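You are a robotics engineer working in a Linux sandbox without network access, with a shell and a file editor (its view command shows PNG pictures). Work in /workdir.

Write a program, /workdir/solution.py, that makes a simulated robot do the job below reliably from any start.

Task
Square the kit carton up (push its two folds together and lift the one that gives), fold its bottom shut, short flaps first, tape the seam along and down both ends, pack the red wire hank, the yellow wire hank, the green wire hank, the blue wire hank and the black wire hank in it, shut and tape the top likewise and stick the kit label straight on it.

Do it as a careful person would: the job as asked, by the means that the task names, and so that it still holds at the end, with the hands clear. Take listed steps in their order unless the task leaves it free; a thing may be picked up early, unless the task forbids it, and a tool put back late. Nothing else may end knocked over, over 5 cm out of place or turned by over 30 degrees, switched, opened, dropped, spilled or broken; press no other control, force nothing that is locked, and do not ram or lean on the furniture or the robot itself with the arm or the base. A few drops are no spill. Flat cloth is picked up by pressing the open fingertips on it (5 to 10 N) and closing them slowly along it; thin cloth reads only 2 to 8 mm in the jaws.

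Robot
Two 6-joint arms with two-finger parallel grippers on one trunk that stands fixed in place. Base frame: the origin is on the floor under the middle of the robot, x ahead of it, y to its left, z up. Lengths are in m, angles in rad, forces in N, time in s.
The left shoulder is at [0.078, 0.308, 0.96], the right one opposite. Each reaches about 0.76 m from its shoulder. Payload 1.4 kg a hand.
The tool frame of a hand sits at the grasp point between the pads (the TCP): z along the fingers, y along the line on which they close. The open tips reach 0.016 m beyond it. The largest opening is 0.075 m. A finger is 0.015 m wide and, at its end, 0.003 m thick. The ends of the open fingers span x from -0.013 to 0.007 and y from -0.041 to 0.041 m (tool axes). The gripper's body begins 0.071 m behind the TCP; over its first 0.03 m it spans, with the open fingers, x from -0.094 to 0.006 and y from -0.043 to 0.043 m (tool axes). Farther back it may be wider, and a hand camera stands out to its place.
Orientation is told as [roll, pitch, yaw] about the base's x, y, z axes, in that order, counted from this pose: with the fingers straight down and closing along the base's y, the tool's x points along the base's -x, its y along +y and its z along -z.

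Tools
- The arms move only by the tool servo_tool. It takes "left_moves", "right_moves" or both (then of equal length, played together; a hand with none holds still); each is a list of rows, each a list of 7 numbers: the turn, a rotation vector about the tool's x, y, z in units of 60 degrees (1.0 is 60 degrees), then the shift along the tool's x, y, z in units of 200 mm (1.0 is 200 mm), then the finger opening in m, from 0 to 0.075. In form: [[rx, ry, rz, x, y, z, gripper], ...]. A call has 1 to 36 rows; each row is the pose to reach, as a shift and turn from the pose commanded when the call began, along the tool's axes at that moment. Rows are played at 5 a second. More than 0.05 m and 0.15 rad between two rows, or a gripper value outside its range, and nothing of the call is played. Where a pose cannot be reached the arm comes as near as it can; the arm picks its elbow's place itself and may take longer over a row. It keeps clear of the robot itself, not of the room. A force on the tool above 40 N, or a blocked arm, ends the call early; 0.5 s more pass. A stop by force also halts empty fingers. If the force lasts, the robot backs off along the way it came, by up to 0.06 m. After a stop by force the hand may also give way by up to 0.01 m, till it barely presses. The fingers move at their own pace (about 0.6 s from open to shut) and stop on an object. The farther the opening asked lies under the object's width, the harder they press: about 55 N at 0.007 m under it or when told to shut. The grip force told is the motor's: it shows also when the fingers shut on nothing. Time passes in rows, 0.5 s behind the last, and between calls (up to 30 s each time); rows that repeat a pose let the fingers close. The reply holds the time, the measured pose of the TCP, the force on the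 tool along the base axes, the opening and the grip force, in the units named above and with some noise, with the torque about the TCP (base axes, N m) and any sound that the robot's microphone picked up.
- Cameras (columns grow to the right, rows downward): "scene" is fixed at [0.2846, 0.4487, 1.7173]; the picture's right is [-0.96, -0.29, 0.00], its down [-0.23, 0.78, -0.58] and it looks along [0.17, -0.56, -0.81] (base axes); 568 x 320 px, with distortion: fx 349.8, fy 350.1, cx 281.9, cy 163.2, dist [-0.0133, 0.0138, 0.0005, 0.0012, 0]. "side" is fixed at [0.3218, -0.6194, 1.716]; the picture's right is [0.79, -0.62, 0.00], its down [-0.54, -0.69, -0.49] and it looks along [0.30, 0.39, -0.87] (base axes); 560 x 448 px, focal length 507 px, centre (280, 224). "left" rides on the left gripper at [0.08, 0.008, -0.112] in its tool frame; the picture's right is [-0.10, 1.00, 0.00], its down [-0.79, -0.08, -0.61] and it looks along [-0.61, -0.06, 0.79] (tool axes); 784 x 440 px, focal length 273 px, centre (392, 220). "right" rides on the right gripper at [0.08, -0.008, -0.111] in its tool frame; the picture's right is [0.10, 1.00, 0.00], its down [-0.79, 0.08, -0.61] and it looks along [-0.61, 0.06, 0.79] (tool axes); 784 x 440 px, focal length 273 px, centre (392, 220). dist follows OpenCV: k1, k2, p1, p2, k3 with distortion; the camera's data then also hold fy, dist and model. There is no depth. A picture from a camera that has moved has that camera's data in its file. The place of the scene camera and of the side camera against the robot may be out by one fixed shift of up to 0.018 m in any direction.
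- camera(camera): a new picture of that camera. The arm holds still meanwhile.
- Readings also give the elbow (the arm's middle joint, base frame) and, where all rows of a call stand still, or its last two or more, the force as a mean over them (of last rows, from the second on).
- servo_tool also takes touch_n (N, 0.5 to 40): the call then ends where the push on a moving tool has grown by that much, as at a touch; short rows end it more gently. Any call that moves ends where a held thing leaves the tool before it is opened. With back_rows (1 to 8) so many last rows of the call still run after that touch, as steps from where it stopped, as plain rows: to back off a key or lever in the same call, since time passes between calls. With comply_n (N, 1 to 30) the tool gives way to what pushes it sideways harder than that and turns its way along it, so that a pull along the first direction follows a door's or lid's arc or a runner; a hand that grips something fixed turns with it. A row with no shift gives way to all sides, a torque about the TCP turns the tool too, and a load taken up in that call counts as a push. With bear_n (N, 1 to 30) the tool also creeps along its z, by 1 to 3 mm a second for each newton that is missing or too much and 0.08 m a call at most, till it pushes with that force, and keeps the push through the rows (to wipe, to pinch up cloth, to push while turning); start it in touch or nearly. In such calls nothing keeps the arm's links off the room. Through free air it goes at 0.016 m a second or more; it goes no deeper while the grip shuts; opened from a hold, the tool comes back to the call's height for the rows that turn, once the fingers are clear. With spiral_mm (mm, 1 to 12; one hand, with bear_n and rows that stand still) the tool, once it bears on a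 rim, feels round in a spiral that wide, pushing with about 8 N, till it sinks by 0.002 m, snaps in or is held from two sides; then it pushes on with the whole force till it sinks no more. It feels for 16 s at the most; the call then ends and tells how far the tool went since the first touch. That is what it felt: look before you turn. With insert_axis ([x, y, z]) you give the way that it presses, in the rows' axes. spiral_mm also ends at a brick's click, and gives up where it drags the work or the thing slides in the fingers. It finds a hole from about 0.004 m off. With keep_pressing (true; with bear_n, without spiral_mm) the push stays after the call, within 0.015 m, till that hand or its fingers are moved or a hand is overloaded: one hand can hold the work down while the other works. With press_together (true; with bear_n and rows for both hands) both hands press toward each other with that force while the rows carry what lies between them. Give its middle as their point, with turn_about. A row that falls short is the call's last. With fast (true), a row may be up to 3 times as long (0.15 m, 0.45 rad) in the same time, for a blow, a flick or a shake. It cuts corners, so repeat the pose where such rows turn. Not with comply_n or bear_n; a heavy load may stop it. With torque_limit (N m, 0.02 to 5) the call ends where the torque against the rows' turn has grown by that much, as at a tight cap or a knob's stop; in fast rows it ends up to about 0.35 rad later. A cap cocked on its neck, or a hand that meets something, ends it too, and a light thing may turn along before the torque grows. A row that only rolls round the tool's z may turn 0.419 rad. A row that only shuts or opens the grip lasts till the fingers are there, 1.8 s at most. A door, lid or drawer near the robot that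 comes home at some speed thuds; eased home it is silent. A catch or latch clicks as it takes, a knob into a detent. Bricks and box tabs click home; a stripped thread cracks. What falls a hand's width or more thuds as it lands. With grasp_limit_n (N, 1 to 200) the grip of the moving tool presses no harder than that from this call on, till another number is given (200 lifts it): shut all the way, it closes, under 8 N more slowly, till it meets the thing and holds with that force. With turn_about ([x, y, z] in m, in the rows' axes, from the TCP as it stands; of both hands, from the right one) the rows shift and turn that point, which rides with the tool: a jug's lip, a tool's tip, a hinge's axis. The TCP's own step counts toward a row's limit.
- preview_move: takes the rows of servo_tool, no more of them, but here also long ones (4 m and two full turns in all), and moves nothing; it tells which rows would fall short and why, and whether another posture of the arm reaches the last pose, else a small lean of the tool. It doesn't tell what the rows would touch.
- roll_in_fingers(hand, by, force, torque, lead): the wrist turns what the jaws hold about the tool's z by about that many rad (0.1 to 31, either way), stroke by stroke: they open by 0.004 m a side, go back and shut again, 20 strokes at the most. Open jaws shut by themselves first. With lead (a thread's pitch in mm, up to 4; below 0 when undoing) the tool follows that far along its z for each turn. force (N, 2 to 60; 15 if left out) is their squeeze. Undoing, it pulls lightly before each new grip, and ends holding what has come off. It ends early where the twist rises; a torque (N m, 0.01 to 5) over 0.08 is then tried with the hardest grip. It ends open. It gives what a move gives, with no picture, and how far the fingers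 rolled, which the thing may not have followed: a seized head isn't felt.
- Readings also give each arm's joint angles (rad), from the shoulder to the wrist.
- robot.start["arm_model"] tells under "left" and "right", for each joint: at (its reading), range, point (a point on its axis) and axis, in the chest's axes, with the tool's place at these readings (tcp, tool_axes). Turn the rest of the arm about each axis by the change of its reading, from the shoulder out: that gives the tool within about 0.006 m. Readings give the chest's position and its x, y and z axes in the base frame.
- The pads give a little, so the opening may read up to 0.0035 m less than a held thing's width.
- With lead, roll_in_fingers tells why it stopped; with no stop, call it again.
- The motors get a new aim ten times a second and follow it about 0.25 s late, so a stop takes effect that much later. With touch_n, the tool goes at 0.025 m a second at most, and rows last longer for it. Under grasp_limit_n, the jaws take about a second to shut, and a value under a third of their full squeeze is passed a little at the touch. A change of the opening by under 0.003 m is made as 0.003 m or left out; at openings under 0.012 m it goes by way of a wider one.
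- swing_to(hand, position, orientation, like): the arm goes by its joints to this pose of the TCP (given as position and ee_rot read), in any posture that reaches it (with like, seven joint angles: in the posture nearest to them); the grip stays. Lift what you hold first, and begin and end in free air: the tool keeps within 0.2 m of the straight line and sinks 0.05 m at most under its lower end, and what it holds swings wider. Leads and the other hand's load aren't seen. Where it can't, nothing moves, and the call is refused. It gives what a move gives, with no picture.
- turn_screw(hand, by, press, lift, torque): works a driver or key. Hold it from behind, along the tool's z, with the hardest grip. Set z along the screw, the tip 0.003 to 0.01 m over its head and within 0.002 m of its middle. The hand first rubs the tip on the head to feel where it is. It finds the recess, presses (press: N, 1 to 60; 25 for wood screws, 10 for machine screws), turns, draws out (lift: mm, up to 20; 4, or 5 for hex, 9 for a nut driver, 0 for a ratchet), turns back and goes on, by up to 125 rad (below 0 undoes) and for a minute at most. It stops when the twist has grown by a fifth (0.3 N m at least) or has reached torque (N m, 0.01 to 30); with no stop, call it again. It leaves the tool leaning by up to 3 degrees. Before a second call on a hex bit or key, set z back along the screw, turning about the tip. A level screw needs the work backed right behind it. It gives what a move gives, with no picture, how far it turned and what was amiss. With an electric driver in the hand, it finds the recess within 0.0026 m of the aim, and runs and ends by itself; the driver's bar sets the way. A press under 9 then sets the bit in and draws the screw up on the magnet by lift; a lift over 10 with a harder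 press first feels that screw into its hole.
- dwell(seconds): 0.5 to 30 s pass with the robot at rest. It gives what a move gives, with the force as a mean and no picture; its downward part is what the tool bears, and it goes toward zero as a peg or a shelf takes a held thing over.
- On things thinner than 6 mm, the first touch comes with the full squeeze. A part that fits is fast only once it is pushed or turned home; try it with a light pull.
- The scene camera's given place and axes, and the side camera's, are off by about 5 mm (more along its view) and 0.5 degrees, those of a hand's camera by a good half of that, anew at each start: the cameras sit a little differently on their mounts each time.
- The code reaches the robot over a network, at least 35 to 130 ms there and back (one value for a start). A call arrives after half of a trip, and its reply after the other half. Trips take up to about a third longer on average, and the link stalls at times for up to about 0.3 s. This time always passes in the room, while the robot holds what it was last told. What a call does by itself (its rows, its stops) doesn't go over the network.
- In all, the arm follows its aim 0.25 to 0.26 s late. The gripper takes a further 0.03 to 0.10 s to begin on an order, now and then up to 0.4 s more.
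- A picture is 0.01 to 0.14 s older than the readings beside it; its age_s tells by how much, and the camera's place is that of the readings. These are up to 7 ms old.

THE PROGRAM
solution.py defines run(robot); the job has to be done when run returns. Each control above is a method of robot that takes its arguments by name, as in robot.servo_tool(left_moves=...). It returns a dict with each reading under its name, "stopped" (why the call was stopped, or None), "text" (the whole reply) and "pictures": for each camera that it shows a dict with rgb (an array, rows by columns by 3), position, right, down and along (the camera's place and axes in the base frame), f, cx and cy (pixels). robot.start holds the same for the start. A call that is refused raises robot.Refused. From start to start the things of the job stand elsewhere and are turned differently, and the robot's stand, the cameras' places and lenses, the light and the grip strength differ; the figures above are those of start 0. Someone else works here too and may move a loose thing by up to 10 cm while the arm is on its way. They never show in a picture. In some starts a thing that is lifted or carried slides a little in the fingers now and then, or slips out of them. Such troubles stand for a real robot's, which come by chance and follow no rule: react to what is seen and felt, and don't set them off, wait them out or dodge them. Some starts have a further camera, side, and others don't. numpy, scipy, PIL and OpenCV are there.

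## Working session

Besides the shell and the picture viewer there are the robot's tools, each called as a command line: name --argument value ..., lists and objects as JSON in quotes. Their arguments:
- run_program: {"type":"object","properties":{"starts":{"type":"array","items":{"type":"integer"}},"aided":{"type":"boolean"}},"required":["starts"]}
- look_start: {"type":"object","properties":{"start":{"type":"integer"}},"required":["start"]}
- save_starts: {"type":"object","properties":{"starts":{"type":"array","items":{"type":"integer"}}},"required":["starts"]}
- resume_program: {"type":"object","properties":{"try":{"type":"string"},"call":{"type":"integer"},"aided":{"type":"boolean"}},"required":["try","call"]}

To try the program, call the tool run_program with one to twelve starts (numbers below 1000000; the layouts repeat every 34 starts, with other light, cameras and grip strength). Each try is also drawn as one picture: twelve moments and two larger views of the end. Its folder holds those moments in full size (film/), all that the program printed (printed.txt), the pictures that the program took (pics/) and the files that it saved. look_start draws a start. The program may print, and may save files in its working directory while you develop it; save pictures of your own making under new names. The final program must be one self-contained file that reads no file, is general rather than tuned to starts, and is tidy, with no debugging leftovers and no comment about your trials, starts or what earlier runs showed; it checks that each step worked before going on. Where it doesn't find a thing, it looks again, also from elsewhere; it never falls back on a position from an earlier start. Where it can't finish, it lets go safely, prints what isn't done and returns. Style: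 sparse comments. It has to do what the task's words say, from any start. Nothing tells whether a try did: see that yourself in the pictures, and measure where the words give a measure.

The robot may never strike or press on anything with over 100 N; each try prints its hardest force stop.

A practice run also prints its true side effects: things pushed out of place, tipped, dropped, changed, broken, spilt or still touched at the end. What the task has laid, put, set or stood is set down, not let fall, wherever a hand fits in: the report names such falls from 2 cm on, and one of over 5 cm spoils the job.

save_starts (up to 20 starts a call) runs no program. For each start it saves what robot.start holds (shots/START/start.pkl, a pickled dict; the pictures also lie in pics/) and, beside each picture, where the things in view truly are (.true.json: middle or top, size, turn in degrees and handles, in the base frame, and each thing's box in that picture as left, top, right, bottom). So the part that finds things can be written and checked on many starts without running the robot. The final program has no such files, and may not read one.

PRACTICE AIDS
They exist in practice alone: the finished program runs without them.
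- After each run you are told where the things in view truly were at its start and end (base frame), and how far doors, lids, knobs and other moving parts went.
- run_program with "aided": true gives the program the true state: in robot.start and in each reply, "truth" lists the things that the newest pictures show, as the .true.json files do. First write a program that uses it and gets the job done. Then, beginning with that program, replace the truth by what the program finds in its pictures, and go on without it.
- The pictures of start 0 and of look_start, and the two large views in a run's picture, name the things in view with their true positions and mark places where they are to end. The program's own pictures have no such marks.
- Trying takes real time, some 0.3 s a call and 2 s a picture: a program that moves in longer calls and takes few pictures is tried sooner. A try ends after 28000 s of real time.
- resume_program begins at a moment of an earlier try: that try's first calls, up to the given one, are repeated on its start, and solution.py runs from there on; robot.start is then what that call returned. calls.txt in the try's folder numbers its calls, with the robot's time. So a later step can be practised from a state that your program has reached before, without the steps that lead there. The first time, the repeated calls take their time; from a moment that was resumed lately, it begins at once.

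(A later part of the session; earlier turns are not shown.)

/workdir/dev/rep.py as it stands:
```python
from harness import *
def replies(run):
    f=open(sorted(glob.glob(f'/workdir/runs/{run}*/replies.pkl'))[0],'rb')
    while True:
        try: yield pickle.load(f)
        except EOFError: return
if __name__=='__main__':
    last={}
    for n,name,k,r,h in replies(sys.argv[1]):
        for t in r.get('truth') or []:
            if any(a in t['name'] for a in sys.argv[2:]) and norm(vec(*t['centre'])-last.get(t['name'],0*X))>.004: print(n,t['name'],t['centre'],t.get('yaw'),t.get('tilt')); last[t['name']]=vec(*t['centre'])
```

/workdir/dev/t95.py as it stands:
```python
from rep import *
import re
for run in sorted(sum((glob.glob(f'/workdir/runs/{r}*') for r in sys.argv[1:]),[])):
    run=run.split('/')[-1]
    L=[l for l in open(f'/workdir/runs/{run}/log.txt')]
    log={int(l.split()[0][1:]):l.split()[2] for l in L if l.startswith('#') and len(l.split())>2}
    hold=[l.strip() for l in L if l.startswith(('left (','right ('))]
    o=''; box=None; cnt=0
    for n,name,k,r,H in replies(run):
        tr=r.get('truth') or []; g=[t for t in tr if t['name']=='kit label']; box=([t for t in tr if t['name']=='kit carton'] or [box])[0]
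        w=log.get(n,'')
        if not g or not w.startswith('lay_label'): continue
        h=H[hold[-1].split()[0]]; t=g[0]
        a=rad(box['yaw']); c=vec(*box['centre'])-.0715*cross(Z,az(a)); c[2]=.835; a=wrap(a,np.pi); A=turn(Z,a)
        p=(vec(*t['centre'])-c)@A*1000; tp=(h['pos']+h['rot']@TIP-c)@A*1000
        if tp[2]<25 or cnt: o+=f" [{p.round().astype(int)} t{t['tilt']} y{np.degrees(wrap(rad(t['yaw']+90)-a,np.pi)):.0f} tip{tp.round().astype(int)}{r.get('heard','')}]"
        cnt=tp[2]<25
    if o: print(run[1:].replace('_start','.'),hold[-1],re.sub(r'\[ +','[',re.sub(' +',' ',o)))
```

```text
truly, at the start (base frame, m): kit carton middle [0.485, -0.114, 0.742], turned -86.0 degrees; wire hank middle [0.388, 0.039, 0.753], turned 70.0 degrees; kit carton inside top [0.446, -0.116, 0.813], turned -86.0 degrees; wire hank middle [0.381, 0.135, 0.753], turned -161.0 degrees; wire hank middle [0.443, 0.31, 0.753], turned -176.0 degrees; wire hank middle [0.486, 0.184, 0.753], turned -25.0 degrees; wire hank middle [0.549, 0.293, 0.753], turned 98.0 degrees; kit label middle [0.596, 0.096, 0.815], turned -114.0 degrees; kit carton left bottom flap middle [0.406, -0.089, 0.748], turned to 0.0 degrees (shut 90.0, open 0.0); kit carton front bottom flap middle [0.404, -0.119, 0.742], turned to 0.0 degrees (shut 90.0, open 0.0); kit carton left wall middle [0.483, -0.084, 0.748], turned to 2.0 degrees (shut 90.0, open 0.0); kit carton back bottom flap middle [0.413, -0.259, 0.751], turned to 0.0 degrees (shut 90.0, open 0.0); kit carton back wall middle [0.494, -0.254, 0.751], turned to 178.0 degrees (shut 90.0, open 0.0); kit carton left top flap middle [0.561, -0.079, 0.748], turned to 0.0 degrees (shut 90.0, open 0.0); kit carton front top flap middle [0.567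, -0.109, 0.742], turned to 0.0 degrees (shut 90.0, open 0.0); tote middle [0.518, 0.697, 0.782], turned -90.0 degrees
truly, at the end (base frame, m): kit carton middle [0.439, -0.054, 0.787], turned 16.0 degrees; kit label middle [0.452, -0.094, 0.835], turned -75.0 degrees; kit carton left top flap middle [0.396, -0.141, 0.828], turned to 92.2 degrees (shut 90.0, open 0.0); kit carton left wall middle [0.362, -0.151, 0.787], turned to 89.9 degrees (shut 90.0, open 0.0); kit carton back top flap middle [0.469, -0.157, 0.833], turned to 90.3 degrees (shut 90.0, open 0.0); kit carton back wall middle [0.479, -0.192, 0.787], turned to 90.1 degrees (shut 90.0, open 0.0); kit carton front top flap middle [0.449, -0.088, 0.833], turned to 90.5 degrees (shut 90.0, open 0.0); kit carton right top flap middle [0.523, -0.104, 0.827], turned to 93.7 degrees (shut 90.0, open 0.0); red tape gun middle [0.492, -0.439, 0.769], turned 13.0 degrees; kit carton right wall middle [0.557, -0.094, 0.787], turned to 89.9 degrees (shut 90.0, open 0.0)
truly, parts that move: kit carton left bottom flap turns from 90 (shut) to 0 (open) degrees: 0 at the start, 0 to 157.5 on the way, 90 at the end; kit carton front bottom flap turns from 90 (shut) to 0 (open) degrees: 0 at the start, -3.7 to 90.6 on the way, 90 at the end; kit carton left wall turns from 90 (shut) to 0 (open) degrees: 2 at the start, 2 to 99.6 on the way, 89.9 at the end; kit carton back bottom flap turns from 90 (shut) to 0 (open) degrees: 0 at the start, -23.2 to 90.6 on the way, 90 at the end; kit carton back wall turns from 90 (shut) to 0 (open) degrees: 178 at the start, 45 to 178 on the way, 90.1 at the end; kit carton left top flap turns from 90 (shut) to 0 (open) degrees: 0 at the start, 0 to 152.3 on the way, 92.2 at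 the end; kit carton front top flap turns from 90 (shut) to 0 (open) degrees: 0 at the start, -0.7 to 90.8 on the way, 90.5 at the end; kit carton back top flap turns from 90 (shut) to 0 (open) degrees: 0 at the start, -1.5 to 90.9 on the way, 90.3 at the end

start 112: the program ran to its end; ended at 910 s after 612 calls; force stops 0; side effects: none; picture: runs/107_start112/film.png
truly, at the start (base frame, m): wire hank middle [0.324, -0.028, 0.753], turned 53.0 degrees; kit carton inside top [0.331, -0.286, 0.813], turned -5.0 degrees; wire hank middle [0.289, 0.094, 0.753], turned 92.0 degrees; wire hank middle [0.431, 0.225, 0.753], turned 66.0 degrees; wire hank middle [0.425, -0.06, 0.753], turned -174.0 degrees; wire hank middle [0.523, 0.05, 0.753], turned -174.0 degrees; kit label middle [0.508, -0.068, 0.815], turned -99.0 degrees; kit carton left top flap middle [0.31, -0.167, 0.748], turned to 0.0 degrees (shut 90.0, open 0.0); kit carton left wall middle [0.304, -0.244, 0.748], turned to 2.0 degrees (shut 90.0, open 0.0); kit carton front top flap middle [0.341, -0.165, 0.742], turned to 0.0 degrees (shut 90.0, open 0.0); kit carton left bottom flap middle [0.298, -0.321, 0.748], turned to 0.0 degrees (shut 90.0, open 0.0); kit carton front bottom flap middle [0.327, -0.328, 0.742], turned to 0.0 degrees (shut 90.0, open 0.0); kit carton back top flap middle [0.48, -0.177, 0.751], turned to 0.0 degrees (shut 90.0, open 0.0); kit carton back wall middle [0.473, -0.258, 0.751], turned to 178.0 degrees (shut 90.0, open 0.0); tote middle [0.418, 0.597, 0.782], turned -90.0 degrees; kit carton right top flap middle [0.51, -0.183, 0.744], turned to -0.0 degrees (shut 90.0, open 0.0)
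truly, at the end (base frame, m): kit carton middle [0.417, -0.156, 0.787], turned -23.0 degrees; kit label middle [0.368, -0.254, 0.835], turned -113.0 degrees; kit carton back top flap middle [0.371, -0.254, 0.833], turned to 90.2 degrees (shut 90.0, open 0.0); kit carton left top flap middle [0.326, -0.197, 0.828], turned to 91.7 degrees (shut 90.0, open 0.0); kit carton back wall middle [0.357, -0.287, 0.787], turned to 88.0 degrees (shut 90.0, open 0.0); kit carton front top flap middle [0.404, -0.189, 0.833], turned to 90.1 degrees (shut 90.0, open 0.0); kit carton right top flap middle [0.449, -0.246, 0.827], turned to 93.6 degrees (shut 90.0, open 0.0); kit carton left wall middle [0.293, -0.182, 0.787], turned to 92.0 degrees (shut 90.0, open 0.0); kit carton right wall middle [0.481, -0.261, 0.787], turned to 92.0 degrees (shut 90.0, open 0.0); red tape gun middle [0.463, -0.501, 0.769], turned 11.0 degrees; tote middle [0.418, 0.597, 0.782], turned -90.0 degrees; label feeder middle [0.546, -0.074, 0.777], turned -99.0 degrees
truly, parts that move: kit carton left top flap turns from 90 (shut) to 0 (open) degrees: 0 at the start, 0 to 155.4 on the way, 91.7 at the end; kit carton left wall turns from 90 (shut) to 0 (open) degrees: 2 at the start, 2 to 100.4 on the way, 92 at the end; kit carton front top flap turns from 90 (shut) to 0 (open) degrees: 0 at the start, -1.5 to 90.5 on the way, 90.1 at the end; kit carton left bottom flap turns from 90 (shut) to 0 (open) degrees: 0 at the start, 0 to 156 on the way, 89.7 at the end; kit carton front bottom flap turns from 90 (shut) to 0 (open) degrees: 0 at the start, -1.5 to 90.4 on the way, 90 at the end; kit carton back top flap turns from 90 (shut) to 0 (open) degrees: 0 at the start, -2.3 to 90.4 on the way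, 90.2 at the end; kit carton back wall turns from 90 (shut) to 0 (open) degrees: 178 at the start, 45 to 178 on the way, 88 at the end; kit carton right top flap turns from 90 (shut) to 0 (open) degrees: -0 at the start, -14.1 to 157.9 on the way, 93.6 at the end

start 113: the program ran to its end; ended at 799 s after 506 calls; force stops 0; side effects: none; picture: runs/107_start113/film.png
truly, at the start (base frame, m): kit carton middle [0.339, -0.17, 0.742], turned -100.0 degrees; wire hank middle [0.238, 0.292, 0.753], turned -2.0 degrees; kit carton inside top [0.3, -0.163, 0.813], turned -100.0 degrees; wire hank middle [0.356, 0.126, 0.753], turned -64.0 degrees; wire hank middle [0.347, 0.23, 0.753], turned -142.0 degrees; wire hank middle [0.342, -0.015, 0.753], turned 88.0 degrees; wire hank middle [0.518, 0.207, 0.753], turned 62.0 degrees; kit label middle [0.538, 0.046, 0.815], turned -98.0 degrees; kit carton left wall middle [0.345, -0.14, 0.748], turned to 2.0 degrees (shut 90.0, open 0.0); kit carton left bottom flap middle [0.268, -0.127, 0.748], turned to 0.0 degrees (shut 90.0, open 0.0); kit carton front bottom flap middle [0.259, -0.156, 0.742], turned to 0.0 degrees (shut 90.0, open 0.0); kit carton left top flap middle [0.421, -0.154, 0.748], turned to 0.0 degrees (shut 90.0, open 0.0); kit carton front top flap middle [0.419, -0.184, 0.742], turned to 0.0 degrees (shut 90.0, open 0.0); kit carton back wall middle [0.315, -0.308, 0.751], turned to 178.0 degrees (shut 90.0, open 0.0); kit carton back bottom flap middle [0.235, -0.294, 0.751], turned to 0.0 degrees (shut 90.0, open 0.0); kit carton back top flap middle [0.395, -0.322, 0.751], turned to 0.0 degrees (shut 90.0, open 0.0)
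truly, at the end (base frame, m): kit carton middle [0.457, -0.218, 0.787], turned -173.0 degrees; kit label middle [0.451, -0.182, 0.835], turned -83.0 degrees; kit carton right top flap middle [0.383, -0.155, 0.827], turned to 94.3 degrees (shut 90.0, open 0.0); kit carton front top flap middle [0.452, -0.182, 0.833], turned to 90.4 degrees (shut 90.0, open 0.0); kit carton right wall middle [0.348, -0.158, 0.787], turned to 90.6 degrees (shut 90.0, open 0.0); kit carton back top flap middle [0.446, -0.11, 0.833], turned to 90.3 degrees (shut 90.0, open 0.0); kit carton left top flap middle [0.515, -0.138, 0.829], turned to 90.6 degrees (shut 90.0, open 0.0); kit carton back wall middle [0.442, -0.075, 0.787], turned to 89.4 degrees (shut 90.0, open 0.0); kit carton left wall middle [0.55, -0.135, 0.787], turned to 90.6 degrees (shut 90.0, open 0.0); red tape gun middle [0.408, -0.568, 0.769], turned 8.0 degrees; label feeder middle [0.575, 0.04, 0.777], turned -98.0 degrees
truly, parts that move: kit carton left wall turns from 90 (shut) to 0 (open) degrees: 2 at the start, 2 to 96.9 on the way, 90.6 at the end; kit carton left bottom flap turns from 90 (shut) to 0 (open) degrees: 0 at the start, 0 to 156.9 on the way, 89.9 at the end; kit carton front bottom flap turns from 90 (shut) to 0 (open) degrees: 0 at the start, -1.5 to 90.5 on the way, 90.2 at the end; kit carton left top flap turns from 90 (shut) to 0 (open) degrees: 0 at the start, 0 to 152.4 on the way, 90.6 at the end; kit carton front top flap turns from 90 (shut) to 0 (open) degrees: 0 at the start, -1.4 to 90.6 on the way, 90.4 at the end; kit carton back wall turns from 90 (shut) to 0 (open) degrees: 178 at the start, 45 to 178 on the way, 89.4 at the end; kit carton back bottom flap turns from 90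 (shut) to 0 (open) degrees: 0 at the start, -22.4 to 90.6 on the way, 90 at the end; kit carton back top flap turns from 90 (shut) to 0 (open) degrees: 0 at the start, -0.6 to 90.5 on the way, 90.3 at the end

start 114: the program ran to its end; ended at 764 s after 507 calls; force stops 0; side effects: none; picture: runs/107_start114/film.png
truly, at the start (base frame, m): kit carton middle [0.433, -0.204, 0.742], turned -101.0 degrees; wire hank middle [0.367, 0.141, 0.753], turned -102.0 degrees; kit carton inside top [0.394, -0.196, 0.813], turned -101.0 degrees; wire hank middle [0.243, 0.016, 0.753], turned 161.0 degrees; wire hank middle [0.245, 0.323, 0.753], turned -8.0 degrees; wire hank middle [0.393, -0.02, 0.753], turned -71.0 degrees; wire hank middle [0.26, 0.162, 0.753], turned -22.0 degrees; kit label middle [0.52, 0.205, 0.815], turned -124.0 degrees; kit carton left bottom flap middle [0.362, -0.16, 0.748], turned to 0.0 degrees (shut 90.0, open 0.0); kit carton front bottom flap middle [0.353, -0.189, 0.742], turned to 0.0 degrees (shut 90.0, open 0.0); kit carton left wall middle [0.438, -0.174, 0.748], turned to 2.0 degrees (shut 90.0, open 0.0); kit carton back bottom flap middle [0.327, -0.326, 0.751], turned to 0.0 degrees (shut 90.0, open 0.0); kit carton left top flap middle [0.514, -0.188, 0.748], turned to 0.0 degrees (shut 90.0, open 0.0); kit carton back wall middle [0.407, -0.341, 0.751], turned to 178.0 degrees (shut 90.0, open 0.0); kit carton front top flap middle [0.512, -0.219, 0.742], turned to 0.0 degrees (shut 90.0, open 0.0); label feeder middle [0.552, 0.183, 0.777], turned -124.0 degrees
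truly, at the end (base frame, m): kit carton middle [0.389, -0.018, 0.787], turned 16.0 degrees; kit label middle [0.402, -0.057, 0.835], turned -73.0 degrees; kit carton left top flap middle [0.347, -0.105, 0.829], turned to 90.9 degrees (shut 90.0, open 0.0); kit carton back top flap middle [0.422, -0.121, 0.833], turned to 90.2 degrees (shut 90.0, open 0.0); kit carton left wall middle [0.313, -0.115, 0.787], turned to 88.8 degrees (shut 90.0, open 0.0); kit carton back wall middle [0.432, -0.155, 0.787], turned to 91.2 degrees (shut 90.0, open 0.0); kit carton front top flap middle [0.399, -0.052, 0.833], turned to 90.4 degrees (shut 90.0, open 0.0); kit carton right top flap middle [0.474, -0.068, 0.827], turned to 93.7 degrees (shut 90.0, open 0.0); label feeder middle [0.552, 0.183, 0.777], turned -124.0 degrees; red tape gun middle [0.446, -0.544, 0.769], turned 25.0 degrees; kit carton right wall middle [0.508, -0.058, 0.787], turned to 88.8 degrees (shut 90.0, open 0.0)
truly, parts that move: kit carton left bottom flap turns from 90 (shut) to 0 (open) degrees: 0 at the start, 0 to 155 on the way, 89.7 at the end; kit carton front bottom flap turns from 90 (shut) to 0 (open) degrees: 0 at the start, -1.6 to 90.5 on the way, 90 at the end; kit carton left wall turns from 90 (shut) to 0 (open) degrees: 2 at the start, 2 to 98.2 on the way, 88.8 at the end; kit carton back bottom flap turns from 90 (shut) to 0 (open) degrees: 0 at the start, -21.8 to 90.5 on the way, 90 at the end; kit carton left top flap turns from 90 (shut) to 0 (open) degrees: 0 at the start, 0 to 151.2 on the way, 90.9 at the end; kit carton back wall turns from 90 (shut) to 0 (open) degrees: 178 at the start, 45 to 178 on the way, 91.2 at the end; kit carton front top flap turns from 90 (shut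) to 0 (open) degrees: 0 at the start, -1.5 to 90.5 on the way, 90.4 at the end; kit carton back top flap turns from 90 (shut) to 0 (open) degrees: 0 at the start, -2.5 to 90.6 on the way, 90.2 at the end

start 115: the program ran to its end; ended at 868 s after 600 calls; force stops 0; side effects: kit carton back top is still touched; picture: runs/107_start115/film.png
truly, at the start (base frame, m): kit carton middle [0.473, -0.212, 0.742], turned -104.0 degrees; wire hank middle [0.496, -0.023, 0.753], turned -3.0 degrees; kit carton inside top [0.434, -0.203, 0.813], turned -104.0 degrees; wire hank middle [0.397, 0.005, 0.753], turned -28.0 degrees; wire hank middle [0.441, 0.198, 0.753], turned -26.0 degrees; wire hank middle [0.55, 0.064, 0.753], turned 172.0 degrees; wire hank middle [0.66, -0.106, 0.753], turned -174.0 degrees; kit label middle [0.645, 0.016, 0.815], turned -63.0 degrees; kit carton front bottom flap middle [0.394, -0.193, 0.742], turned to 0.0 degrees (shut 90.0, open 0.0); kit carton left bottom flap middle [0.404, -0.165, 0.748], turned to 0.0 degrees (shut 90.0, open 0.0); kit carton back bottom flap middle [0.361, -0.329, 0.751], turned to 0.0 degrees (shut 90.0, open 0.0); kit carton left wall middle [0.48, -0.183, 0.748], turned to 2.0 degrees (shut 90.0, open 0.0); kit carton right bottom flap middle [0.358, -0.36, 0.744], turned to -0.0 degrees (shut 90.0, open 0.0); kit carton back wall middle [0.44, -0.348, 0.751], turned to 178.0 degrees (shut 90.0, open 0.0); kit carton right wall middle [0.433, -0.378, 0.744], turned to 2.0 degrees (shut 90.0, open 0.0); kit carton left top flap middle [0.555, -0.201, 0.748], turned to 0.0 degrees (shut 90.0, open 0.0)
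truly, at the end (base frame, m): kit carton middle [0.446, -0.061, 0.788], turned 11.0 degrees; kit carton inside top [0.46, -0.132, 0.748], turned 11.0 degrees; wire hank middle [0.483, -0.09, 0.76], turned -95.0 degrees; kit label middle [0.645, 0.016, 0.815], turned -63.0 degrees; kit carton left top flap middle [0.393, -0.146, 0.829], turned to 89.9 degrees (shut 90.0, open 0.0); kit carton left wall middle [0.358, -0.152, 0.787], turned to 91.6 degrees (shut 90.0, open 0.0); kit carton back top flap middle [0.463, -0.168, 0.833], turned to 90.2 degrees (shut 90.0, open 0.0); kit carton front top flap middle [0.453, -0.096, 0.833], turned to 90.2 degrees (shut 90.0, open 0.0); kit carton back wall middle [0.47, -0.203, 0.787], turned to 88.4 degrees (shut 90.0, open 0.0); kit carton back bottom flap middle [0.463, -0.168, 0.742], turned to 89.9 degrees (shut 90.0, open 0.0); kit carton front bottom flap middle [0.453, -0.096, 0.742], turned to 89.9 degrees (shut 90.0, open 0.0); kit carton right top flap middle [0.523, -0.118, 0.829], turned to 89.9 degrees (shut 90.0, open 0.0); red tape gun middle [0.58, -0.74, 0.769], turned 31.0 degrees; kit carton right wall middle [0.558, -0.113, 0.787], turned to 91.6 degrees (shut 90.0, open 0.0); label feeder middle [0.679, 0.034, 0.777], turned -63.0 degrees
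truly, parts that move: kit carton front bottom flap turns from 90 (shut) to 0 (open) degrees: 0 at the start, 0 to 90.4 on the way, 89.9 at the end; kit carton left bottom flap turns from 90 (shut) to 0 (open) degrees: 0 at the start, 0 to 154.3 on the way, 89.8 at the end; kit carton back bottom flap turns from 90 (shut) to 0 (open) degrees: 0 at the start, -20.6 to 90.5 on the way, 89.9 at the end; kit carton left wall turns from 90 (shut) to 0 (open) degrees: 2 at the start, 2 to 97.9 on the way, 91.6 at the end; kit carton right bottom flap turns from 90 (shut) to 0 (open) degrees: -0 at the start, -0 to 152.8 on the way, 89.8 at the end; kit carton back wall turns from 90 (shut) to 0 (open) degrees: 178 at the start, 45 to 178 on the way, 88.4 at the end; kit carton right wall turns from 90 (shut) to 0 (open) degrees: 2 at the start, 2 to 135 on the way, 91.6 at the end; kit carton left top flap turns from 90 (shut) to 0 (open) degrees: 0 at the start, 0 to 148.7 on the way, 89.9 at the end
FAILED Failed('the right hand cannot reach [ 0.536 -0.787  0.826] [-0.9   1.46  0.24  0.88 -0.73 -1.31]')

start 116: the program ran to its end; ended at 592 s after 400 calls; force stops 0; side effects: hank black on the floor; picture: runs/107_start116/film.png
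truly, at the start (base frame, m): kit carton middle [0.451, -0.356, 0.742], turned -129.0 degrees; wire hank middle [0.446, -0.122, 0.753], turned -72.0 degrees; kit carton inside top [0.42, -0.332, 0.813], turned -129.0 degrees; wire hank middle [0.479, 0.029, 0.753], turned 24.0 degrees; wire hank middle [0.481, 0.12, 0.753], turned 78.0 degrees; wire hank middle [0.348, 0.091, 0.753], turned -44.0 degrees; wire hank middle [0.301, -0.005, 0.753], turned -103.0 degrees; kit label middle [0.595, 0.06, 0.815], turned -81.0 degrees; kit carton left bottom flap middle [0.41, -0.285, 0.748], turned to 0.0 degrees (shut 90.0, open 0.0); kit carton front bottom flap middle [0.388, -0.306, 0.742], turned to 0.0 degrees (shut 90.0, open 0.0); kit carton left wall middle [0.47, -0.333, 0.748], turned to 2.0 degrees (shut 90.0, open 0.0); kit carton back bottom flap middle [0.301, -0.415, 0.751], turned to 0.0 degrees (shut 90.0, open 0.0); kit carton right bottom flap middle [0.285, -0.441, 0.744], turned to -0.0 degrees (shut 90.0, open 0.0); kit carton back wall middle [0.364, -0.466, 0.751], turned to 178.0 degrees (shut 90.0, open 0.0); tote middle [0.468, 0.597, 0.782], turned -90.0 degrees; kit carton left top flap middle [0.531, -0.381, 0.748], turned to 0.0 degrees (shut 90.0, open 0.0)
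truly, at the end (base frame, m): kit carton middle [0.469, -0.051, 0.787], turned -47.0 degrees; wire hank middle [0.425, -0.053, 0.76], turned -164.0 degrees; wire hank middle [0.454, -0.084, 0.758], turned -10.0 degrees; wire hank middle [0.298, -0.258, 0.013], turned 32.0 degrees; kit label middle [0.595, 0.06, 0.815], turned -81.0 degrees; red tape gun middle [0.544, -0.639, 0.769], turned -1.0 degrees; kit carton left top flap middle [0.345, -0.024, 0.865], turned to 0.2 degrees (shut 90.0, open 0.0); kit carton front top flap middle [0.469, -0.051, 0.869], turned to 0.5 degrees (shut 90.0, open 0.0); kit carton left wall middle [0.345, -0.024, 0.787], turned to 92.6 degrees (shut 90.0, open 0.0); label feeder middle [0.633, 0.066, 0.777], turned -81.0 degrees; kit carton left bottom flap middle [0.368, -0.051, 0.746], turned to 89.9 degrees (shut 90.0, open 0.0); kit carton back top flap middle [0.361, -0.145, 0.869], turned to 0.8 degrees (shut 90.0, open 0.0); kit carton front bottom flap middle [0.443, -0.076, 0.742], turned to 90.2 degrees (shut 90.0, open 0.0); kit carton right top flap middle [0.486, -0.173, 0.865], turned to -3.0 degrees (shut 90.0, open 0.0); kit carton back wall middle [0.361, -0.145, 0.787], turned to 87.4 degrees (shut 90.0, open 0.0); kit carton right wall middle [0.485, -0.172, 0.787], turned to 92.6 degrees (shut 90.0, open 0.0)
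truly, parts that move: kit carton left bottom flap turns from 90 (shut) to 0 (open) degrees: 0 at the start, 0 to 158.4 on the way, 89.9 at the end; kit carton front bottom flap turns from 90 (shut) to 0 (open) degrees: 0 at the start, -0.1 to 90.5 on the way, 90.2 at the end; kit carton left wall turns from 90 (shut) to 0 (open) degrees: 2 at the start, 2 to 99.1 on the way, 92.6 at the end; kit carton back bottom flap turns from 90 (shut) to 0 (open) degrees: 0 at the start, -19.8 to 90.5 on the way, 90.2 at the end; kit carton right bottom flap turns from 90 (shut) to 0 (open) degrees: -0 at the start, -0 to 157.6 on the way, 89.9 at the end; kit carton back wall turns from 90 (shut) to 0 (open) degrees: 178 at the start, 45 to 178 on the way, 87.4 at the end; kit carton left top flap turns from 90 (shut) to 0 (open) degrees: 0 at the start, 0 to 0.2 on the way, 0.2 at the end; kit carton front top flap turns from 90 (shut) to 0 (open) degrees: 0 at the start, -1.1 to 1 on the way, 0.5 at the end
FAILED Failed('the right hand cannot reach [ 0.747 -0.76   0.793] [-0.59  1.75  0.23 -0.15  0.27  1.74]')

start 117: the program ran to its end; ended at 808 s after 520 calls; force stops 0; side effects: none; picture: runs/107_start117/film.png
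truly, at the start (base frame, m): kit carton middle [0.398, -0.177, 0.742], turned -90.0 degrees; wire hank middle [0.257, -0.043, 0.753], turned -42.0 degrees; kit carton inside top [0.358, -0.177, 0.813], turned -90.0 degrees; wire hank middle [0.288, 0.06, 0.753], turned -4.0 degrees; wire hank middle [0.39, 0.21, 0.753], turned -103.0 degrees; wire hank middle [0.47, -0.038, 0.753], turned -103.0 degrees; wire hank middle [0.404, 0.08, 0.753], turned 93.0 degrees; kit label middle [0.511, 0.073, 0.815], turned -90.0 degrees; kit carton front bottom flap middle [0.317, -0.177, 0.742], turned to 0.0 degrees (shut 90.0, open 0.0); kit carton left bottom flap middle [0.321, -0.147, 0.748], turned to 0.0 degrees (shut 90.0, open 0.0); kit carton left wall middle [0.398, -0.147, 0.748], turned to 2.0 degrees (shut 90.0, open 0.0); kit carton back bottom flap middle [0.317, -0.317, 0.751], turned to 0.0 degrees (shut 90.0, open 0.0); kit carton back wall middle [0.398, -0.317, 0.751], turned to 178.0 degrees (shut 90.0, open 0.0); kit carton right bottom flap middle [0.321, -0.347, 0.744], turned to -0.0 degrees (shut 90.0, open 0.0); kit carton right wall middle [0.398, -0.347, 0.744], turned to 2.0 degrees (shut 90.0, open 0.0); kit carton left top flap middle [0.475, -0.147, 0.748], turned to 0.0 degrees (shut 90.0, open 0.0)
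truly, at the end (base frame, m): kit carton middle [0.449, -0.069, 0.787], turned 8.0 degrees; kit label middle [0.459, -0.179, 0.835], turned -82.0 degrees; kit carton left top flap middle [0.393, -0.15, 0.828], turned to 91.5 degrees (shut 90.0, open 0.0); kit carton left wall middle [0.358, -0.154, 0.787], turned to 90.4 degrees (shut 90.0, open 0.0); kit carton back top flap middle [0.463, -0.176, 0.833], turned to 90.3 degrees (shut 90.0, open 0.0); kit carton back wall middle [0.468, -0.211, 0.787], turned to 89.6 degrees (shut 90.0, open 0.0); kit carton front top flap middle [0.454, -0.104, 0.835], turned to 87.6 degrees (shut 90.0, open 0.0); kit carton right top flap middle [0.524, -0.131, 0.828], turned to 91.8 degrees (shut 90.0, open 0.0); kit carton right wall middle [0.56, -0.126, 0.787], turned to 90.4 degrees (shut 90.0, open 0.0); red tape gun middle [0.416, -0.575, 0.769], turned 11.0 degrees; label feeder middle [0.549, 0.073, 0.777], turned -90.0 degrees; tote middle [0.418, 0.647, 0.782], turned -90.0 degrees
truly, parts that move: kit carton front bottom flap turns from 90 (shut) to 0 (open) degrees: 0 at the start, -2.9 to 90.4 on the way, 90 at the end; kit carton left bottom flap turns from 90 (shut) to 0 (open) degrees: 0 at the start, 0 to 156 on the way, 89.7 at the end; kit carton left wall turns from 90 (shut) to 0 (open) degrees: 2 at the start, 2 to 100.2 on the way, 90.4 at the end; kit carton back bottom flap turns from 90 (shut) to 0 (open) degrees: 0 at the start, -23.1 to 90.5 on the way, 90 at the end; kit carton back wall turns from 90 (shut) to 0 (open) degrees: 178 at the start, 45 to 178 on the way, 89.6 at the end; kit carton right bottom flap turns from 90 (shut) to 0 (open) degrees: -0 at the start, -0 to 153.7 on the way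, 89.7 at the end; kit carton right wall turns from 90 (shut) to 0 (open) degrees: 2 at the start, 2 to 135 on the way, 90.4 at the end; kit carton left top flap turns from 90 (shut) to 0 (open) degrees: 0 at the start, 0 to 154.8 on the way, 91.5 at the end

start 118: the program ran to its end; ended at 771 s after 537 calls; force stops 0; side effects: none; picture: runs/107_start118/film.png
truly, at the start (base frame, m): kit carton middle [0.45, -0.208, 0.742], turned -86.0 degrees; wire hank middle [0.459, -0.038, 0.753], turned 29.0 degrees; kit carton inside top [0.41, -0.211, 0.813], turned -86.0 degrees; wire hank middle [0.472, 0.168, 0.753], turned 12.0 degrees; wire hank middle [0.626, 0.208, 0.753], turned -161.0 degrees; wire hank middle [0.499, 0.262, 0.753], turned 85.0 degrees; wire hank middle [0.489, 0.068, 0.753], turned 28.0 degrees; kit label middle [0.603, 0.034, 0.815], turned -86.0 degrees; kit carton left bottom flap middle [0.37, -0.183, 0.748], turned to 0.0 degrees (shut 90.0, open 0.0); kit carton front bottom flap middle [0.369, -0.213, 0.742], turned to 0.0 degrees (shut 90.0, open 0.0); kit carton left wall middle [0.448, -0.178, 0.748], turned to 2.0 degrees (shut 90.0, open 0.0); kit carton back bottom flap middle [0.378, -0.353, 0.751], turned to 0.0 degrees (shut 90.0, open 0.0); kit carton left top flap middle [0.525, -0.172, 0.748], turned to 0.0 degrees (shut 90.0, open 0.0); kit carton front top flap middle [0.531, -0.202, 0.742], turned to 0.0 degrees (shut 90.0, open 0.0); tote middle [0.518, 0.647, 0.782], turned -90.0 degrees; kit carton right bottom flap middle [0.384, -0.383, 0.744], turned to -0.0 degrees (shut 90.0, open 0.0)
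truly, at the end (base frame, m): kit carton middle [0.414, -0.071, 0.787], turned 20.0 degrees; kit label middle [0.43, -0.109, 0.835], turned -70.0 degrees; kit carton left top flap middle [0.378, -0.16, 0.829], turned to 89.9 degrees (shut 90.0, open 0.0); kit carton left wall middle [0.345, -0.173, 0.787], turned to 88.9 degrees (shut 90.0, open 0.0); kit carton back top flap middle [0.454, -0.172, 0.833], turned to 90.1 degrees (shut 90.0, open 0.0); kit carton front top flap middle [0.427, -0.104, 0.833], turned to 90.2 degrees (shut 90.0, open 0.0); kit carton back wall middle [0.466, -0.205, 0.787], turned to 91.1 degrees (shut 90.0, open 0.0); kit carton right top flap middle [0.503, -0.116, 0.827], turned to 93.2 degrees (shut 90.0, open 0.0); kit carton front bottom flap middle [0.427, -0.104, 0.742], turned to 90.0 degrees (shut 90.0, open 0.0); kit carton right wall middle [0.536, -0.103, 0.787], turned to 88.9 degrees (shut 90.0, open 0.0)
truly, parts that move: kit carton left bottom flap turns from 90 (shut) to 0 (open) degrees: 0 at the start, 0 to 157.4 on the way, 89.9 at the end; kit carton front bottom flap turns from 90 (shut) to 0 (open) degrees: 0 at the start, 0 to 90.5 on the way, 90 at the end; kit carton left wall turns from 90 (shut) to 0 (open) degrees: 2 at the start, 2 to 96.6 on the way, 88.9 at the end; kit carton back bottom flap turns from 90 (shut) to 0 (open) degrees: 0 at the start, -23.1 to 90.6 on the way, 90 at the end; kit carton left top flap turns from 90 (shut) to 0 (open) degrees: 0 at the start, 0 to 151.5 on the way, 89.9 at the end; kit carton front top flap turns from 90 (shut) to 0 (open) degrees: 0 at the start, 0 to 90.5 on the way, 90.2 at the end; kit carton right bottom flap turns from 90 (shut) to 0 (open) degrees: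 -0 at the start, -0 to 151.3 on the way, 89.9 at the end; kit carton back wall turns from 90 (shut) to 0 (open) degrees: 178 at the start, 45 to 178 on the way, 91.1 at the end

start 119: the program ran to its end; ended at 827 s after 563 calls; force stops 0; side effects: none; picture: runs/107_start119/film.png
truly, at the start (base frame, m): kit carton middle [0.495, -0.238, 0.742], turned -96.0 degrees; wire hank middle [0.415, 0.016, 0.753], turned -38.0 degrees; kit carton inside top [0.456, -0.234, 0.813], turned -96.0 degrees; wire hank middle [0.547, 0.068, 0.753], turned 117.0 degrees; wire hank middle [0.573, 0.193, 0.753], turned 134.0 degrees; wire hank middle [0.406, -0.084, 0.753], turned 91.0 degrees; wire hank middle [0.514, -0.045, 0.753], turned 134.0 degrees; kit label middle [0.702, 0.046, 0.815], turned -111.0 degrees; kit carton left bottom flap middle [0.422, -0.2, 0.748], turned to 0.0 degrees (shut 90.0, open 0.0); kit carton front bottom flap middle [0.415, -0.229, 0.742], turned to 0.0 degrees (shut 90.0, open 0.0); tote middle [0.568, 0.597, 0.782], turned -90.0 degrees; kit carton left wall middle [0.499, -0.208, 0.748], turned to 2.0 degrees (shut 90.0, open 0.0); kit carton back bottom flap middle [0.4, -0.369, 0.751], turned to 0.0 degrees (shut 90.0, open 0.0); kit carton right bottom flap middle [0.401, -0.399, 0.744], turned to -0.0 degrees (shut 90.0, open 0.0); kit carton back wall middle [0.481, -0.377, 0.751], turned to 178.0 degrees (shut 90.0, open 0.0); kit carton left top flap middle [0.576, -0.216, 0.748], turned to 0.0 degrees (shut 90.0, open 0.0)
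truly, at the end (base frame, m): kit carton middle [0.389, -0.08, 0.787], turned 27.0 degrees; kit label middle [0.414, -0.116, 0.835], turned -63.0 degrees; kit carton left top flap middle [0.363, -0.174, 0.829], turned to 90.2 degrees (shut 90.0, open 0.0); kit carton left wall middle [0.331, -0.191, 0.787], turned to 89.8 degrees (shut 90.0, open 0.0); kit carton back top flap middle [0.438, -0.176, 0.833], turned to 90.3 degrees (shut 90.0, open 0.0); kit carton front top flap middle [0.405, -0.112, 0.833], turned to 90.3 degrees (shut 90.0, open 0.0); kit carton back wall middle [0.455, -0.208, 0.787], turned to 90.2 degrees (shut 90.0, open 0.0); kit carton right top flap middle [0.48, -0.113, 0.827], turned to 93.0 degrees (shut 90.0, open 0.0); kit carton front bottom flap middle [0.405, -0.112, 0.742], turned to 90.0 degrees (shut 90.0, open 0.0); kit carton right wall middle [0.512, -0.097, 0.787], turned to 89.8 degrees (shut 90.0, open 0.0)
truly, parts that move: kit carton left bottom flap turns from 90 (shut) to 0 (open) degrees: 0 at the start, 0 to 156.4 on the way, 89.9 at the end; kit carton front bottom flap turns from 90 (shut) to 0 (open) degrees: 0 at the start, -1.6 to 90.5 on the way, 90 at the end; kit carton left wall turns from 90 (shut) to 0 (open) degrees: 2 at the start, 2 to 92.9 on the way, 89.8 at the end; kit carton back bottom flap turns from 90 (shut) to 0 (open) degrees: 0 at the start, -21 to 90.5 on the way, 90 at the end; kit carton right bottom flap turns from 90 (shut) to 0 (open) degrees: -0 at the start, -0 to 155.1 on the way, 89.9 at the end; kit carton back wall turns from 90 (shut) to 0 (open) degrees: 178 at the start, 45 to 178 on the way, 90.2 at the end; kit carton left top flap turns from 90 (shut) to 0 (open) degrees: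 0 at the start, 0 to 152.1 on the way, 90.2 at the end; kit carton front top flap turns from 90 (shut) to 0 (open) degrees: 0 at the start, -1.5 to 90.7 on the way, 90.3 at the end
```

```bash
cd /workdir; python dev/sum.py 107_ | grep -o "^107_start[0-9]*\|STOP#[^ ]*\|{kin[^}]*}\|{skew[^}]*}\|{cover[^}]*}\| t [0-9]*" | tr '\n' ' ' | sed 's/107_start/\n/g'; cd dev; echo; python t95.py 107_ | cut -c1-330
```

```text
100 STOP#311:fold_pair:562 {cover 1.0} {kin.Failed: the box cannot be set in its place}  t 925 
109 {cover 1.0} {cover 1.0} {skew .227}  t 812 
110 STOP#82:squeeze_open:398 STOP#208:roll:716 {cover 1.0} {cover 1.0} {skew 1.308}  t 785 
111 {cover 1.0} {cover 1.0} {skew 1.626}  t 789 
112 {cover 1.0} {cover 1.0} {skew .359}  t 909 
113 STOP#69:squeeze_open:398 {cover 1.0} {cover 1.0} {skew .375}  t 799 
114 {cover 1.0} {cover 1.0} {skew .737}  t 764 
115 {cover 1.0} {cover 1.0} STOP#584:take_gun:672 {kin.Failed: the right hand cannot reach [ .536 -.787 .826] [-.9 1.46 .24 .88 -.73 -1.31]}  t 867 
116 STOP#119:squeeze_open:398 {cover 1.0} {kin.Failed: the right hand cannot reach [ .747 -.76 .793] [-.59 1.75 .23 -.15 .27 1.74]}  t 592 
117 {cover 1.0} {cover 1.0} {skew .299}  t 807 
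118 {cover 1.0} {cover 1.0} {skew .685}  t 770 
119 STOP#111:squeeze_open:398 {cover 1.0} {cover 1.0} {skew .229}  t 826 
07.109 right (1, 0) 15.0  [[0 -40 11] t1 y0 tip[-36 -32 16]] [[-1 -39 9] t0 y0 tip[-29 -32 14]] [[-4 -39 0] t0 y-1 tip[-63 -34 91]]
07.110 right (-1, 15) 15.0  [[1 -35 11] t1 y-2 tip[-37 -34 17]] [[3 -32 8] t9 y-2 tip[-32 -35 13]] [[-5 -34 0] t0 y-2 tip[-17 -32 89]]
07.111 left (1, -15) 15.0  [[5 29 10] t1 y-1 tip[-31 32 14]] [[3 29 7] t0 y-2 tip[-25 34 9]] [[1 30 0] t0 y-2 tip[-58 37 89]]
07.112 right (-1, 0) 15.0  [[-4 -38 11] t0 y-1 tip[-38 -31 14]] [[-4 -38 9] t0 y0 tip[-31 -33 13]] [[-7 -39 0] t0 y0 tip[1 -29 91]]
07.113 right (-1, 0) 15.0  [[2 -35 11] t1 y0 tip[-34 -33 14]] [[1 -35 10] t0 y0 tip[-28 -31 13]] [[-2 -36 0] t0 y0 tip[-62 -36 92]]
07.114 left (1, 0) 25.0  [[6 30 10] t3 y1 tip[-29 34 15]] [[3 30 7] t0 y1 tip[-27 35 13]] [[1 31 0] t0 y0 tip[-56 30 89]]
07.117 right (-1, 0) 15.0  [[-1 -39 12] t3 y1 tip[-33 -35 14]] [[-2 -39 10] t0 y0 tip[-28 -35 11]] [[-5 -39 0] t0 y0 tip[-62 -37 90]]
07.118 left (1, -15) 15.0  [[5 30 10] t2 y0 tip[-34 32 17]] [[2 30 4] t0 y0 tip[-32 33 9]] [[3 30 0] t0 y0 tip[-37 34 90]]
07.119 left (1, -15) 15.0  [[9 28 10] t1 y-1 tip[-31 31 17]] [[7 28 4] t0 y0 tip[-28 33 9]] [[6 28 0] t0 y0 tip[-15 29 92]]
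```

```bash
cd /workdir; for s in 110 112 118 119 109; do echo == $s; grep "lay_label" runs/107_start$s/log.txt | tail -3 | cut -c1-190; done
```

```text
== 110
#507 t749.0 lay_label:1010  R[0.461 -0.192 0.862] F[1. -3. 5.] o0.0002 e[1 -1 2][0 0 0]
#508 t751.0 lay_label:1011  R[0.467 -0.19 0.859] F[-9. -2. 1.] o0.0162 e[0 0 1][0 0 0]  | C[0.498, -0.073, 0.787] yaw5.0 tilt90
#509 t756.4 lay_label:1013  R[0.432 -0.195 0.936] F[1. -2. -6.] o0.0162 e[-1 -2 -3][0 0 0]  | C[0.473, -0.088, 0.787] yaw-9.0 tilt90
== 112
#588 t870.9 lay_label:1010  R[0.409 -0.262 0.86 ] F[1. 0. 4.] o0.0003 e[-1 0 -1][0 0 0]
#589 t872.9 lay_label:1011  R[0.417 -0.263 0.86 ] F[-7. -2. 0.] o0.0162 e[0 0 1][0 0 0]
#590 t878.3 lay_label:1013  R[0.382 -0.259 0.939] F[1. -2. -5.] o0.0162 e[0 0 -1][0 0 0]  | C[0.432, -0.165, 0.787] yaw-24.0 tilt90
== 118
#513 t735.7 lay_label:1010  L[0.427 -0.101 0.862] F[-1. 3. 4.] o0.0 e[-1 0 1][1 -1 0]  | C[0.467, -0.062, 0.787] yaw8.0 tilt90
#514 t737.7 lay_label:1011  L[0.433 -0.101 0.856] F[-7. 12. -1.] o0.0162 e[-1 -1 -3][0 0 0]  | C[0.47, -0.064, 0.787] yaw8.0 tilt90
#515 t743.1 lay_label:1013  L[0.4 -0.104 0.937] F[0. 2. -6.] o0.0162 e[-1 1 -2][0 0 0]  | C[0.437, -0.065, 0.787] yaw13.0 tilt90
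== 119
#539 t791.6 lay_label:1010  L[0.436 -0.103 0.862] F[-1. 4. 4.] o0.0001 e[2 1 2][0 -1 0]  | C[0.472, -0.063, 0.787] yaw9.0 tilt90
#540 t793.6 lay_label:1011  L[0.44 -0.104 0.856] F[-7. 11. -0.] o0.0161 e[-1 -1 -3][0 0 0]  | C[0.471, -0.067, 0.787] yaw10.0 tilt90
#541 t798.9 lay_label:1013  L[0.407 -0.108 0.938] F[1. 1. -4.] o0.0161 e[-1 0 0][0 0 1]  | C[0.416, -0.068, 0.787] yaw20.0 tilt90
== 109
#504 t774.1 lay_label:1010  R[0.432 -0.163 0.862] F[-0. -1. 4.] o0.0004 e[0 0 1][0 0 0]
#505 t776.2 lay_label:1011  R[0.44 -0.161 0.861] F[-8. -1. 1.] o0.0163 e[1 0 2][0 0 0]
#506 t781.6 lay_label:1013  R[0.407 -0.169 0.938] F[2. -2. -6.] o0.0163 e[2 -1 -1][0 0 0]
```

```bash
cd /workdir; echo == 115; grep -n "STOP\|heard': 'thud\|^Gun\|gun moved\|^slid\|^tail\|^cover\|^== " runs/107_start115/log.txt | tail -32 | cut -c1-210; grep -v " cam " runs/107_start115/log.txt | tail -42 | head -26 | cut -c1-200
```

```text
== 115
203:== fold_short
226:== fold_long
266:== seal
274:Gun  [ 0.603 -0.648] [6.] 37 [0.01 0.24]
275:gun moved [-0.001 -0.005 -0.008]
285:slid [40.  0.] [-0.096 -0.026  0.024] 39.569
301:Gun  [ 0.608 -0.655] [4.] 42 [0.02 0.25]
302:gun moved [ 0.005 -0.007 -0.022]
312:slid [0. 4.] [-0.095 -0.026  0.022] 40.106
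362:cover 1.0
363:tail 0.25764084
367:tail 0.20357439
369:== tip_over
389:== set_upright
409:== pack
546:== fold_short
570:== fold_long
613:== seal
620:Gun  [ 0.605 -0.647] [5.] 44 [0.02 0.24]
621:gun moved [-0.003  0.008  0.002]
631:slid [3. 4.] [-0.095 -0.026  0.024] 40.039
682:cover 1.0
683:tail 0.22333416
687:tail 0.005914122
720:Gun  [ 0.612 -0.648] [4.] 47 [0.02 0.22]
721:gun moved [ 0.007 -0.002 -0.002]
728:#584 t850.1 take_gun:672  R[0.54 -0.687 0.96 ] F[-4. 5. -3.] o0.0 e[20 -5 -6][-1 -3 3] STOP stopped in row 8 (right hand): the held thing left the tool; the commanded pose is now the measured one {'stopped 
732:slid [ -72.99 -417.  ] [-0.097 -0.026  0.021] 39.88
741:Gun  [ 0.609 -0.717] [32.] 20 [0.   0.13]
742:gun moved [-0.003 -0.069  0.482]
748:Gun  [ 0.607 -0.718] [29.] 22 [0.   0.33]
749:gun moved [-0.002 -0.001 -0.05 ]
#569 t832.8 seal:821  L[0.395 -0.145 0.845] F[-1. 3. 8.] o0.0 e[0 0 -1][0 0 1]
#570 t833.8 hold_down:605  L[0.395 -0.145 0.843] F[-1. 4. 11.] o0.0 e[-1 0 -3][0 0 1]
#571 t837.6 take_gun:649  R[0.511 -0.683 0.892] F[-8. 9. -0.] o0.0751 e[0 -3 -4][0 0 0]
#572 t838.5 take_gun:650  R[0.514 -0.679 0.891] F[8. -8. -2.] o0.0751 e[3 1 -5][0 0 0]
#573 t839.7 take_gun:650  R[0.513 -0.68 0.903] F[0. -0. -3.] o0.0751 e[1 0 7][-1 0 0]
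Gun  [ 0.612 -0.648] [4.] 47 [0.02 0.22]
gun moved [ 0.007 -0.002 -0.002]
#578 t841.8 take_gun:660  R[0.516 -0.681 0.816] F[0. -2. 3.] o0.0751 e[-3 0 -10][0 1 0]
#579 t842.9 take_gun:661  R[0.517 -0.68 0.818] F[-1. 2. -5.] o0.0751 e[-3 2 -8][1 1 0]
#580 t843.9 take_gun:661  R[0.522 -0.685 0.833] F[3. -4. -3.] o0.0751 e[3 -3 7][-1 -1 0]
#581 t845.6 take_gun:662  R[0.518 -0.681 0.761] F[0. -2. 4.] o0.0751 e[-2 0 -5][0 0 0]
#582 t847.4 take_gun:663  R[0.518 -0.682 0.758] F[-4. 3. 4.] o0.0218 e[-2 0 -8][0 0 0]
#584 t850.1 take_gun:672  R[0.54 -0.687 0.96 ] F[-4. 5. -3.] o0.0 e[20 -5 -6][-1 -3 3] STOP stopped in row 8 (right hand): the held thing left the tool; the commanded pose is now the measured one {'st
#585 t855.1 take_gun:673  R[0.522 -0.101 1.095] F[16. -1. 5.] o0.0 e[-3 6 32][3 -7 2]
#586 t855.9 take_gun:673 swing_to R[0.523 -0.105 1.087] F[0. 1. 3.] o0.0 e[-1 3 24][1 -5 1]
slid [ -72.99 -417.  ] [-0.097 -0.026  0.021] 39.88
#588 t861.6 put_gun_back:688  R[0.524 -0.685 0.904] F[-12. 12. -3.] o0.0 e[14 -2 18][-1 -5 1]
#589 t862.6 put_gun_back:697  R[0.51 -0.683 0.885] F[-7. 6. -1.] o0.0599 e[0 0 -1][0 0 0]
#590 t863.7 take_gun:649  R[0.518 -0.683 0.9 ] F[8. -10. 1.] o0.0751 e[-1 -1 4][0 0 0]
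#591 t864.7 take_gun:650  R[0.518 -0.682 0.896] F[-10. 10. -1.] o0.0751 e[-2 0 0][0 0 0]
Gun  [ 0.609 -0.717] [32.] 20 [0.   0.13]
gun moved [-0.003 -0.069  0.482]
#596 t867.4 take_gun:649  R[0.512 -0.749 0.885] F[-6. 9. 2.] o0.0751 e[2 -1 1][0 0 0]
Gun  [ 0.607 -0.718] [29.] 22 [0.   0.33]
gun moved [-0.002 -0.001 -0.05 ]
Traceback (most recent call last):
```

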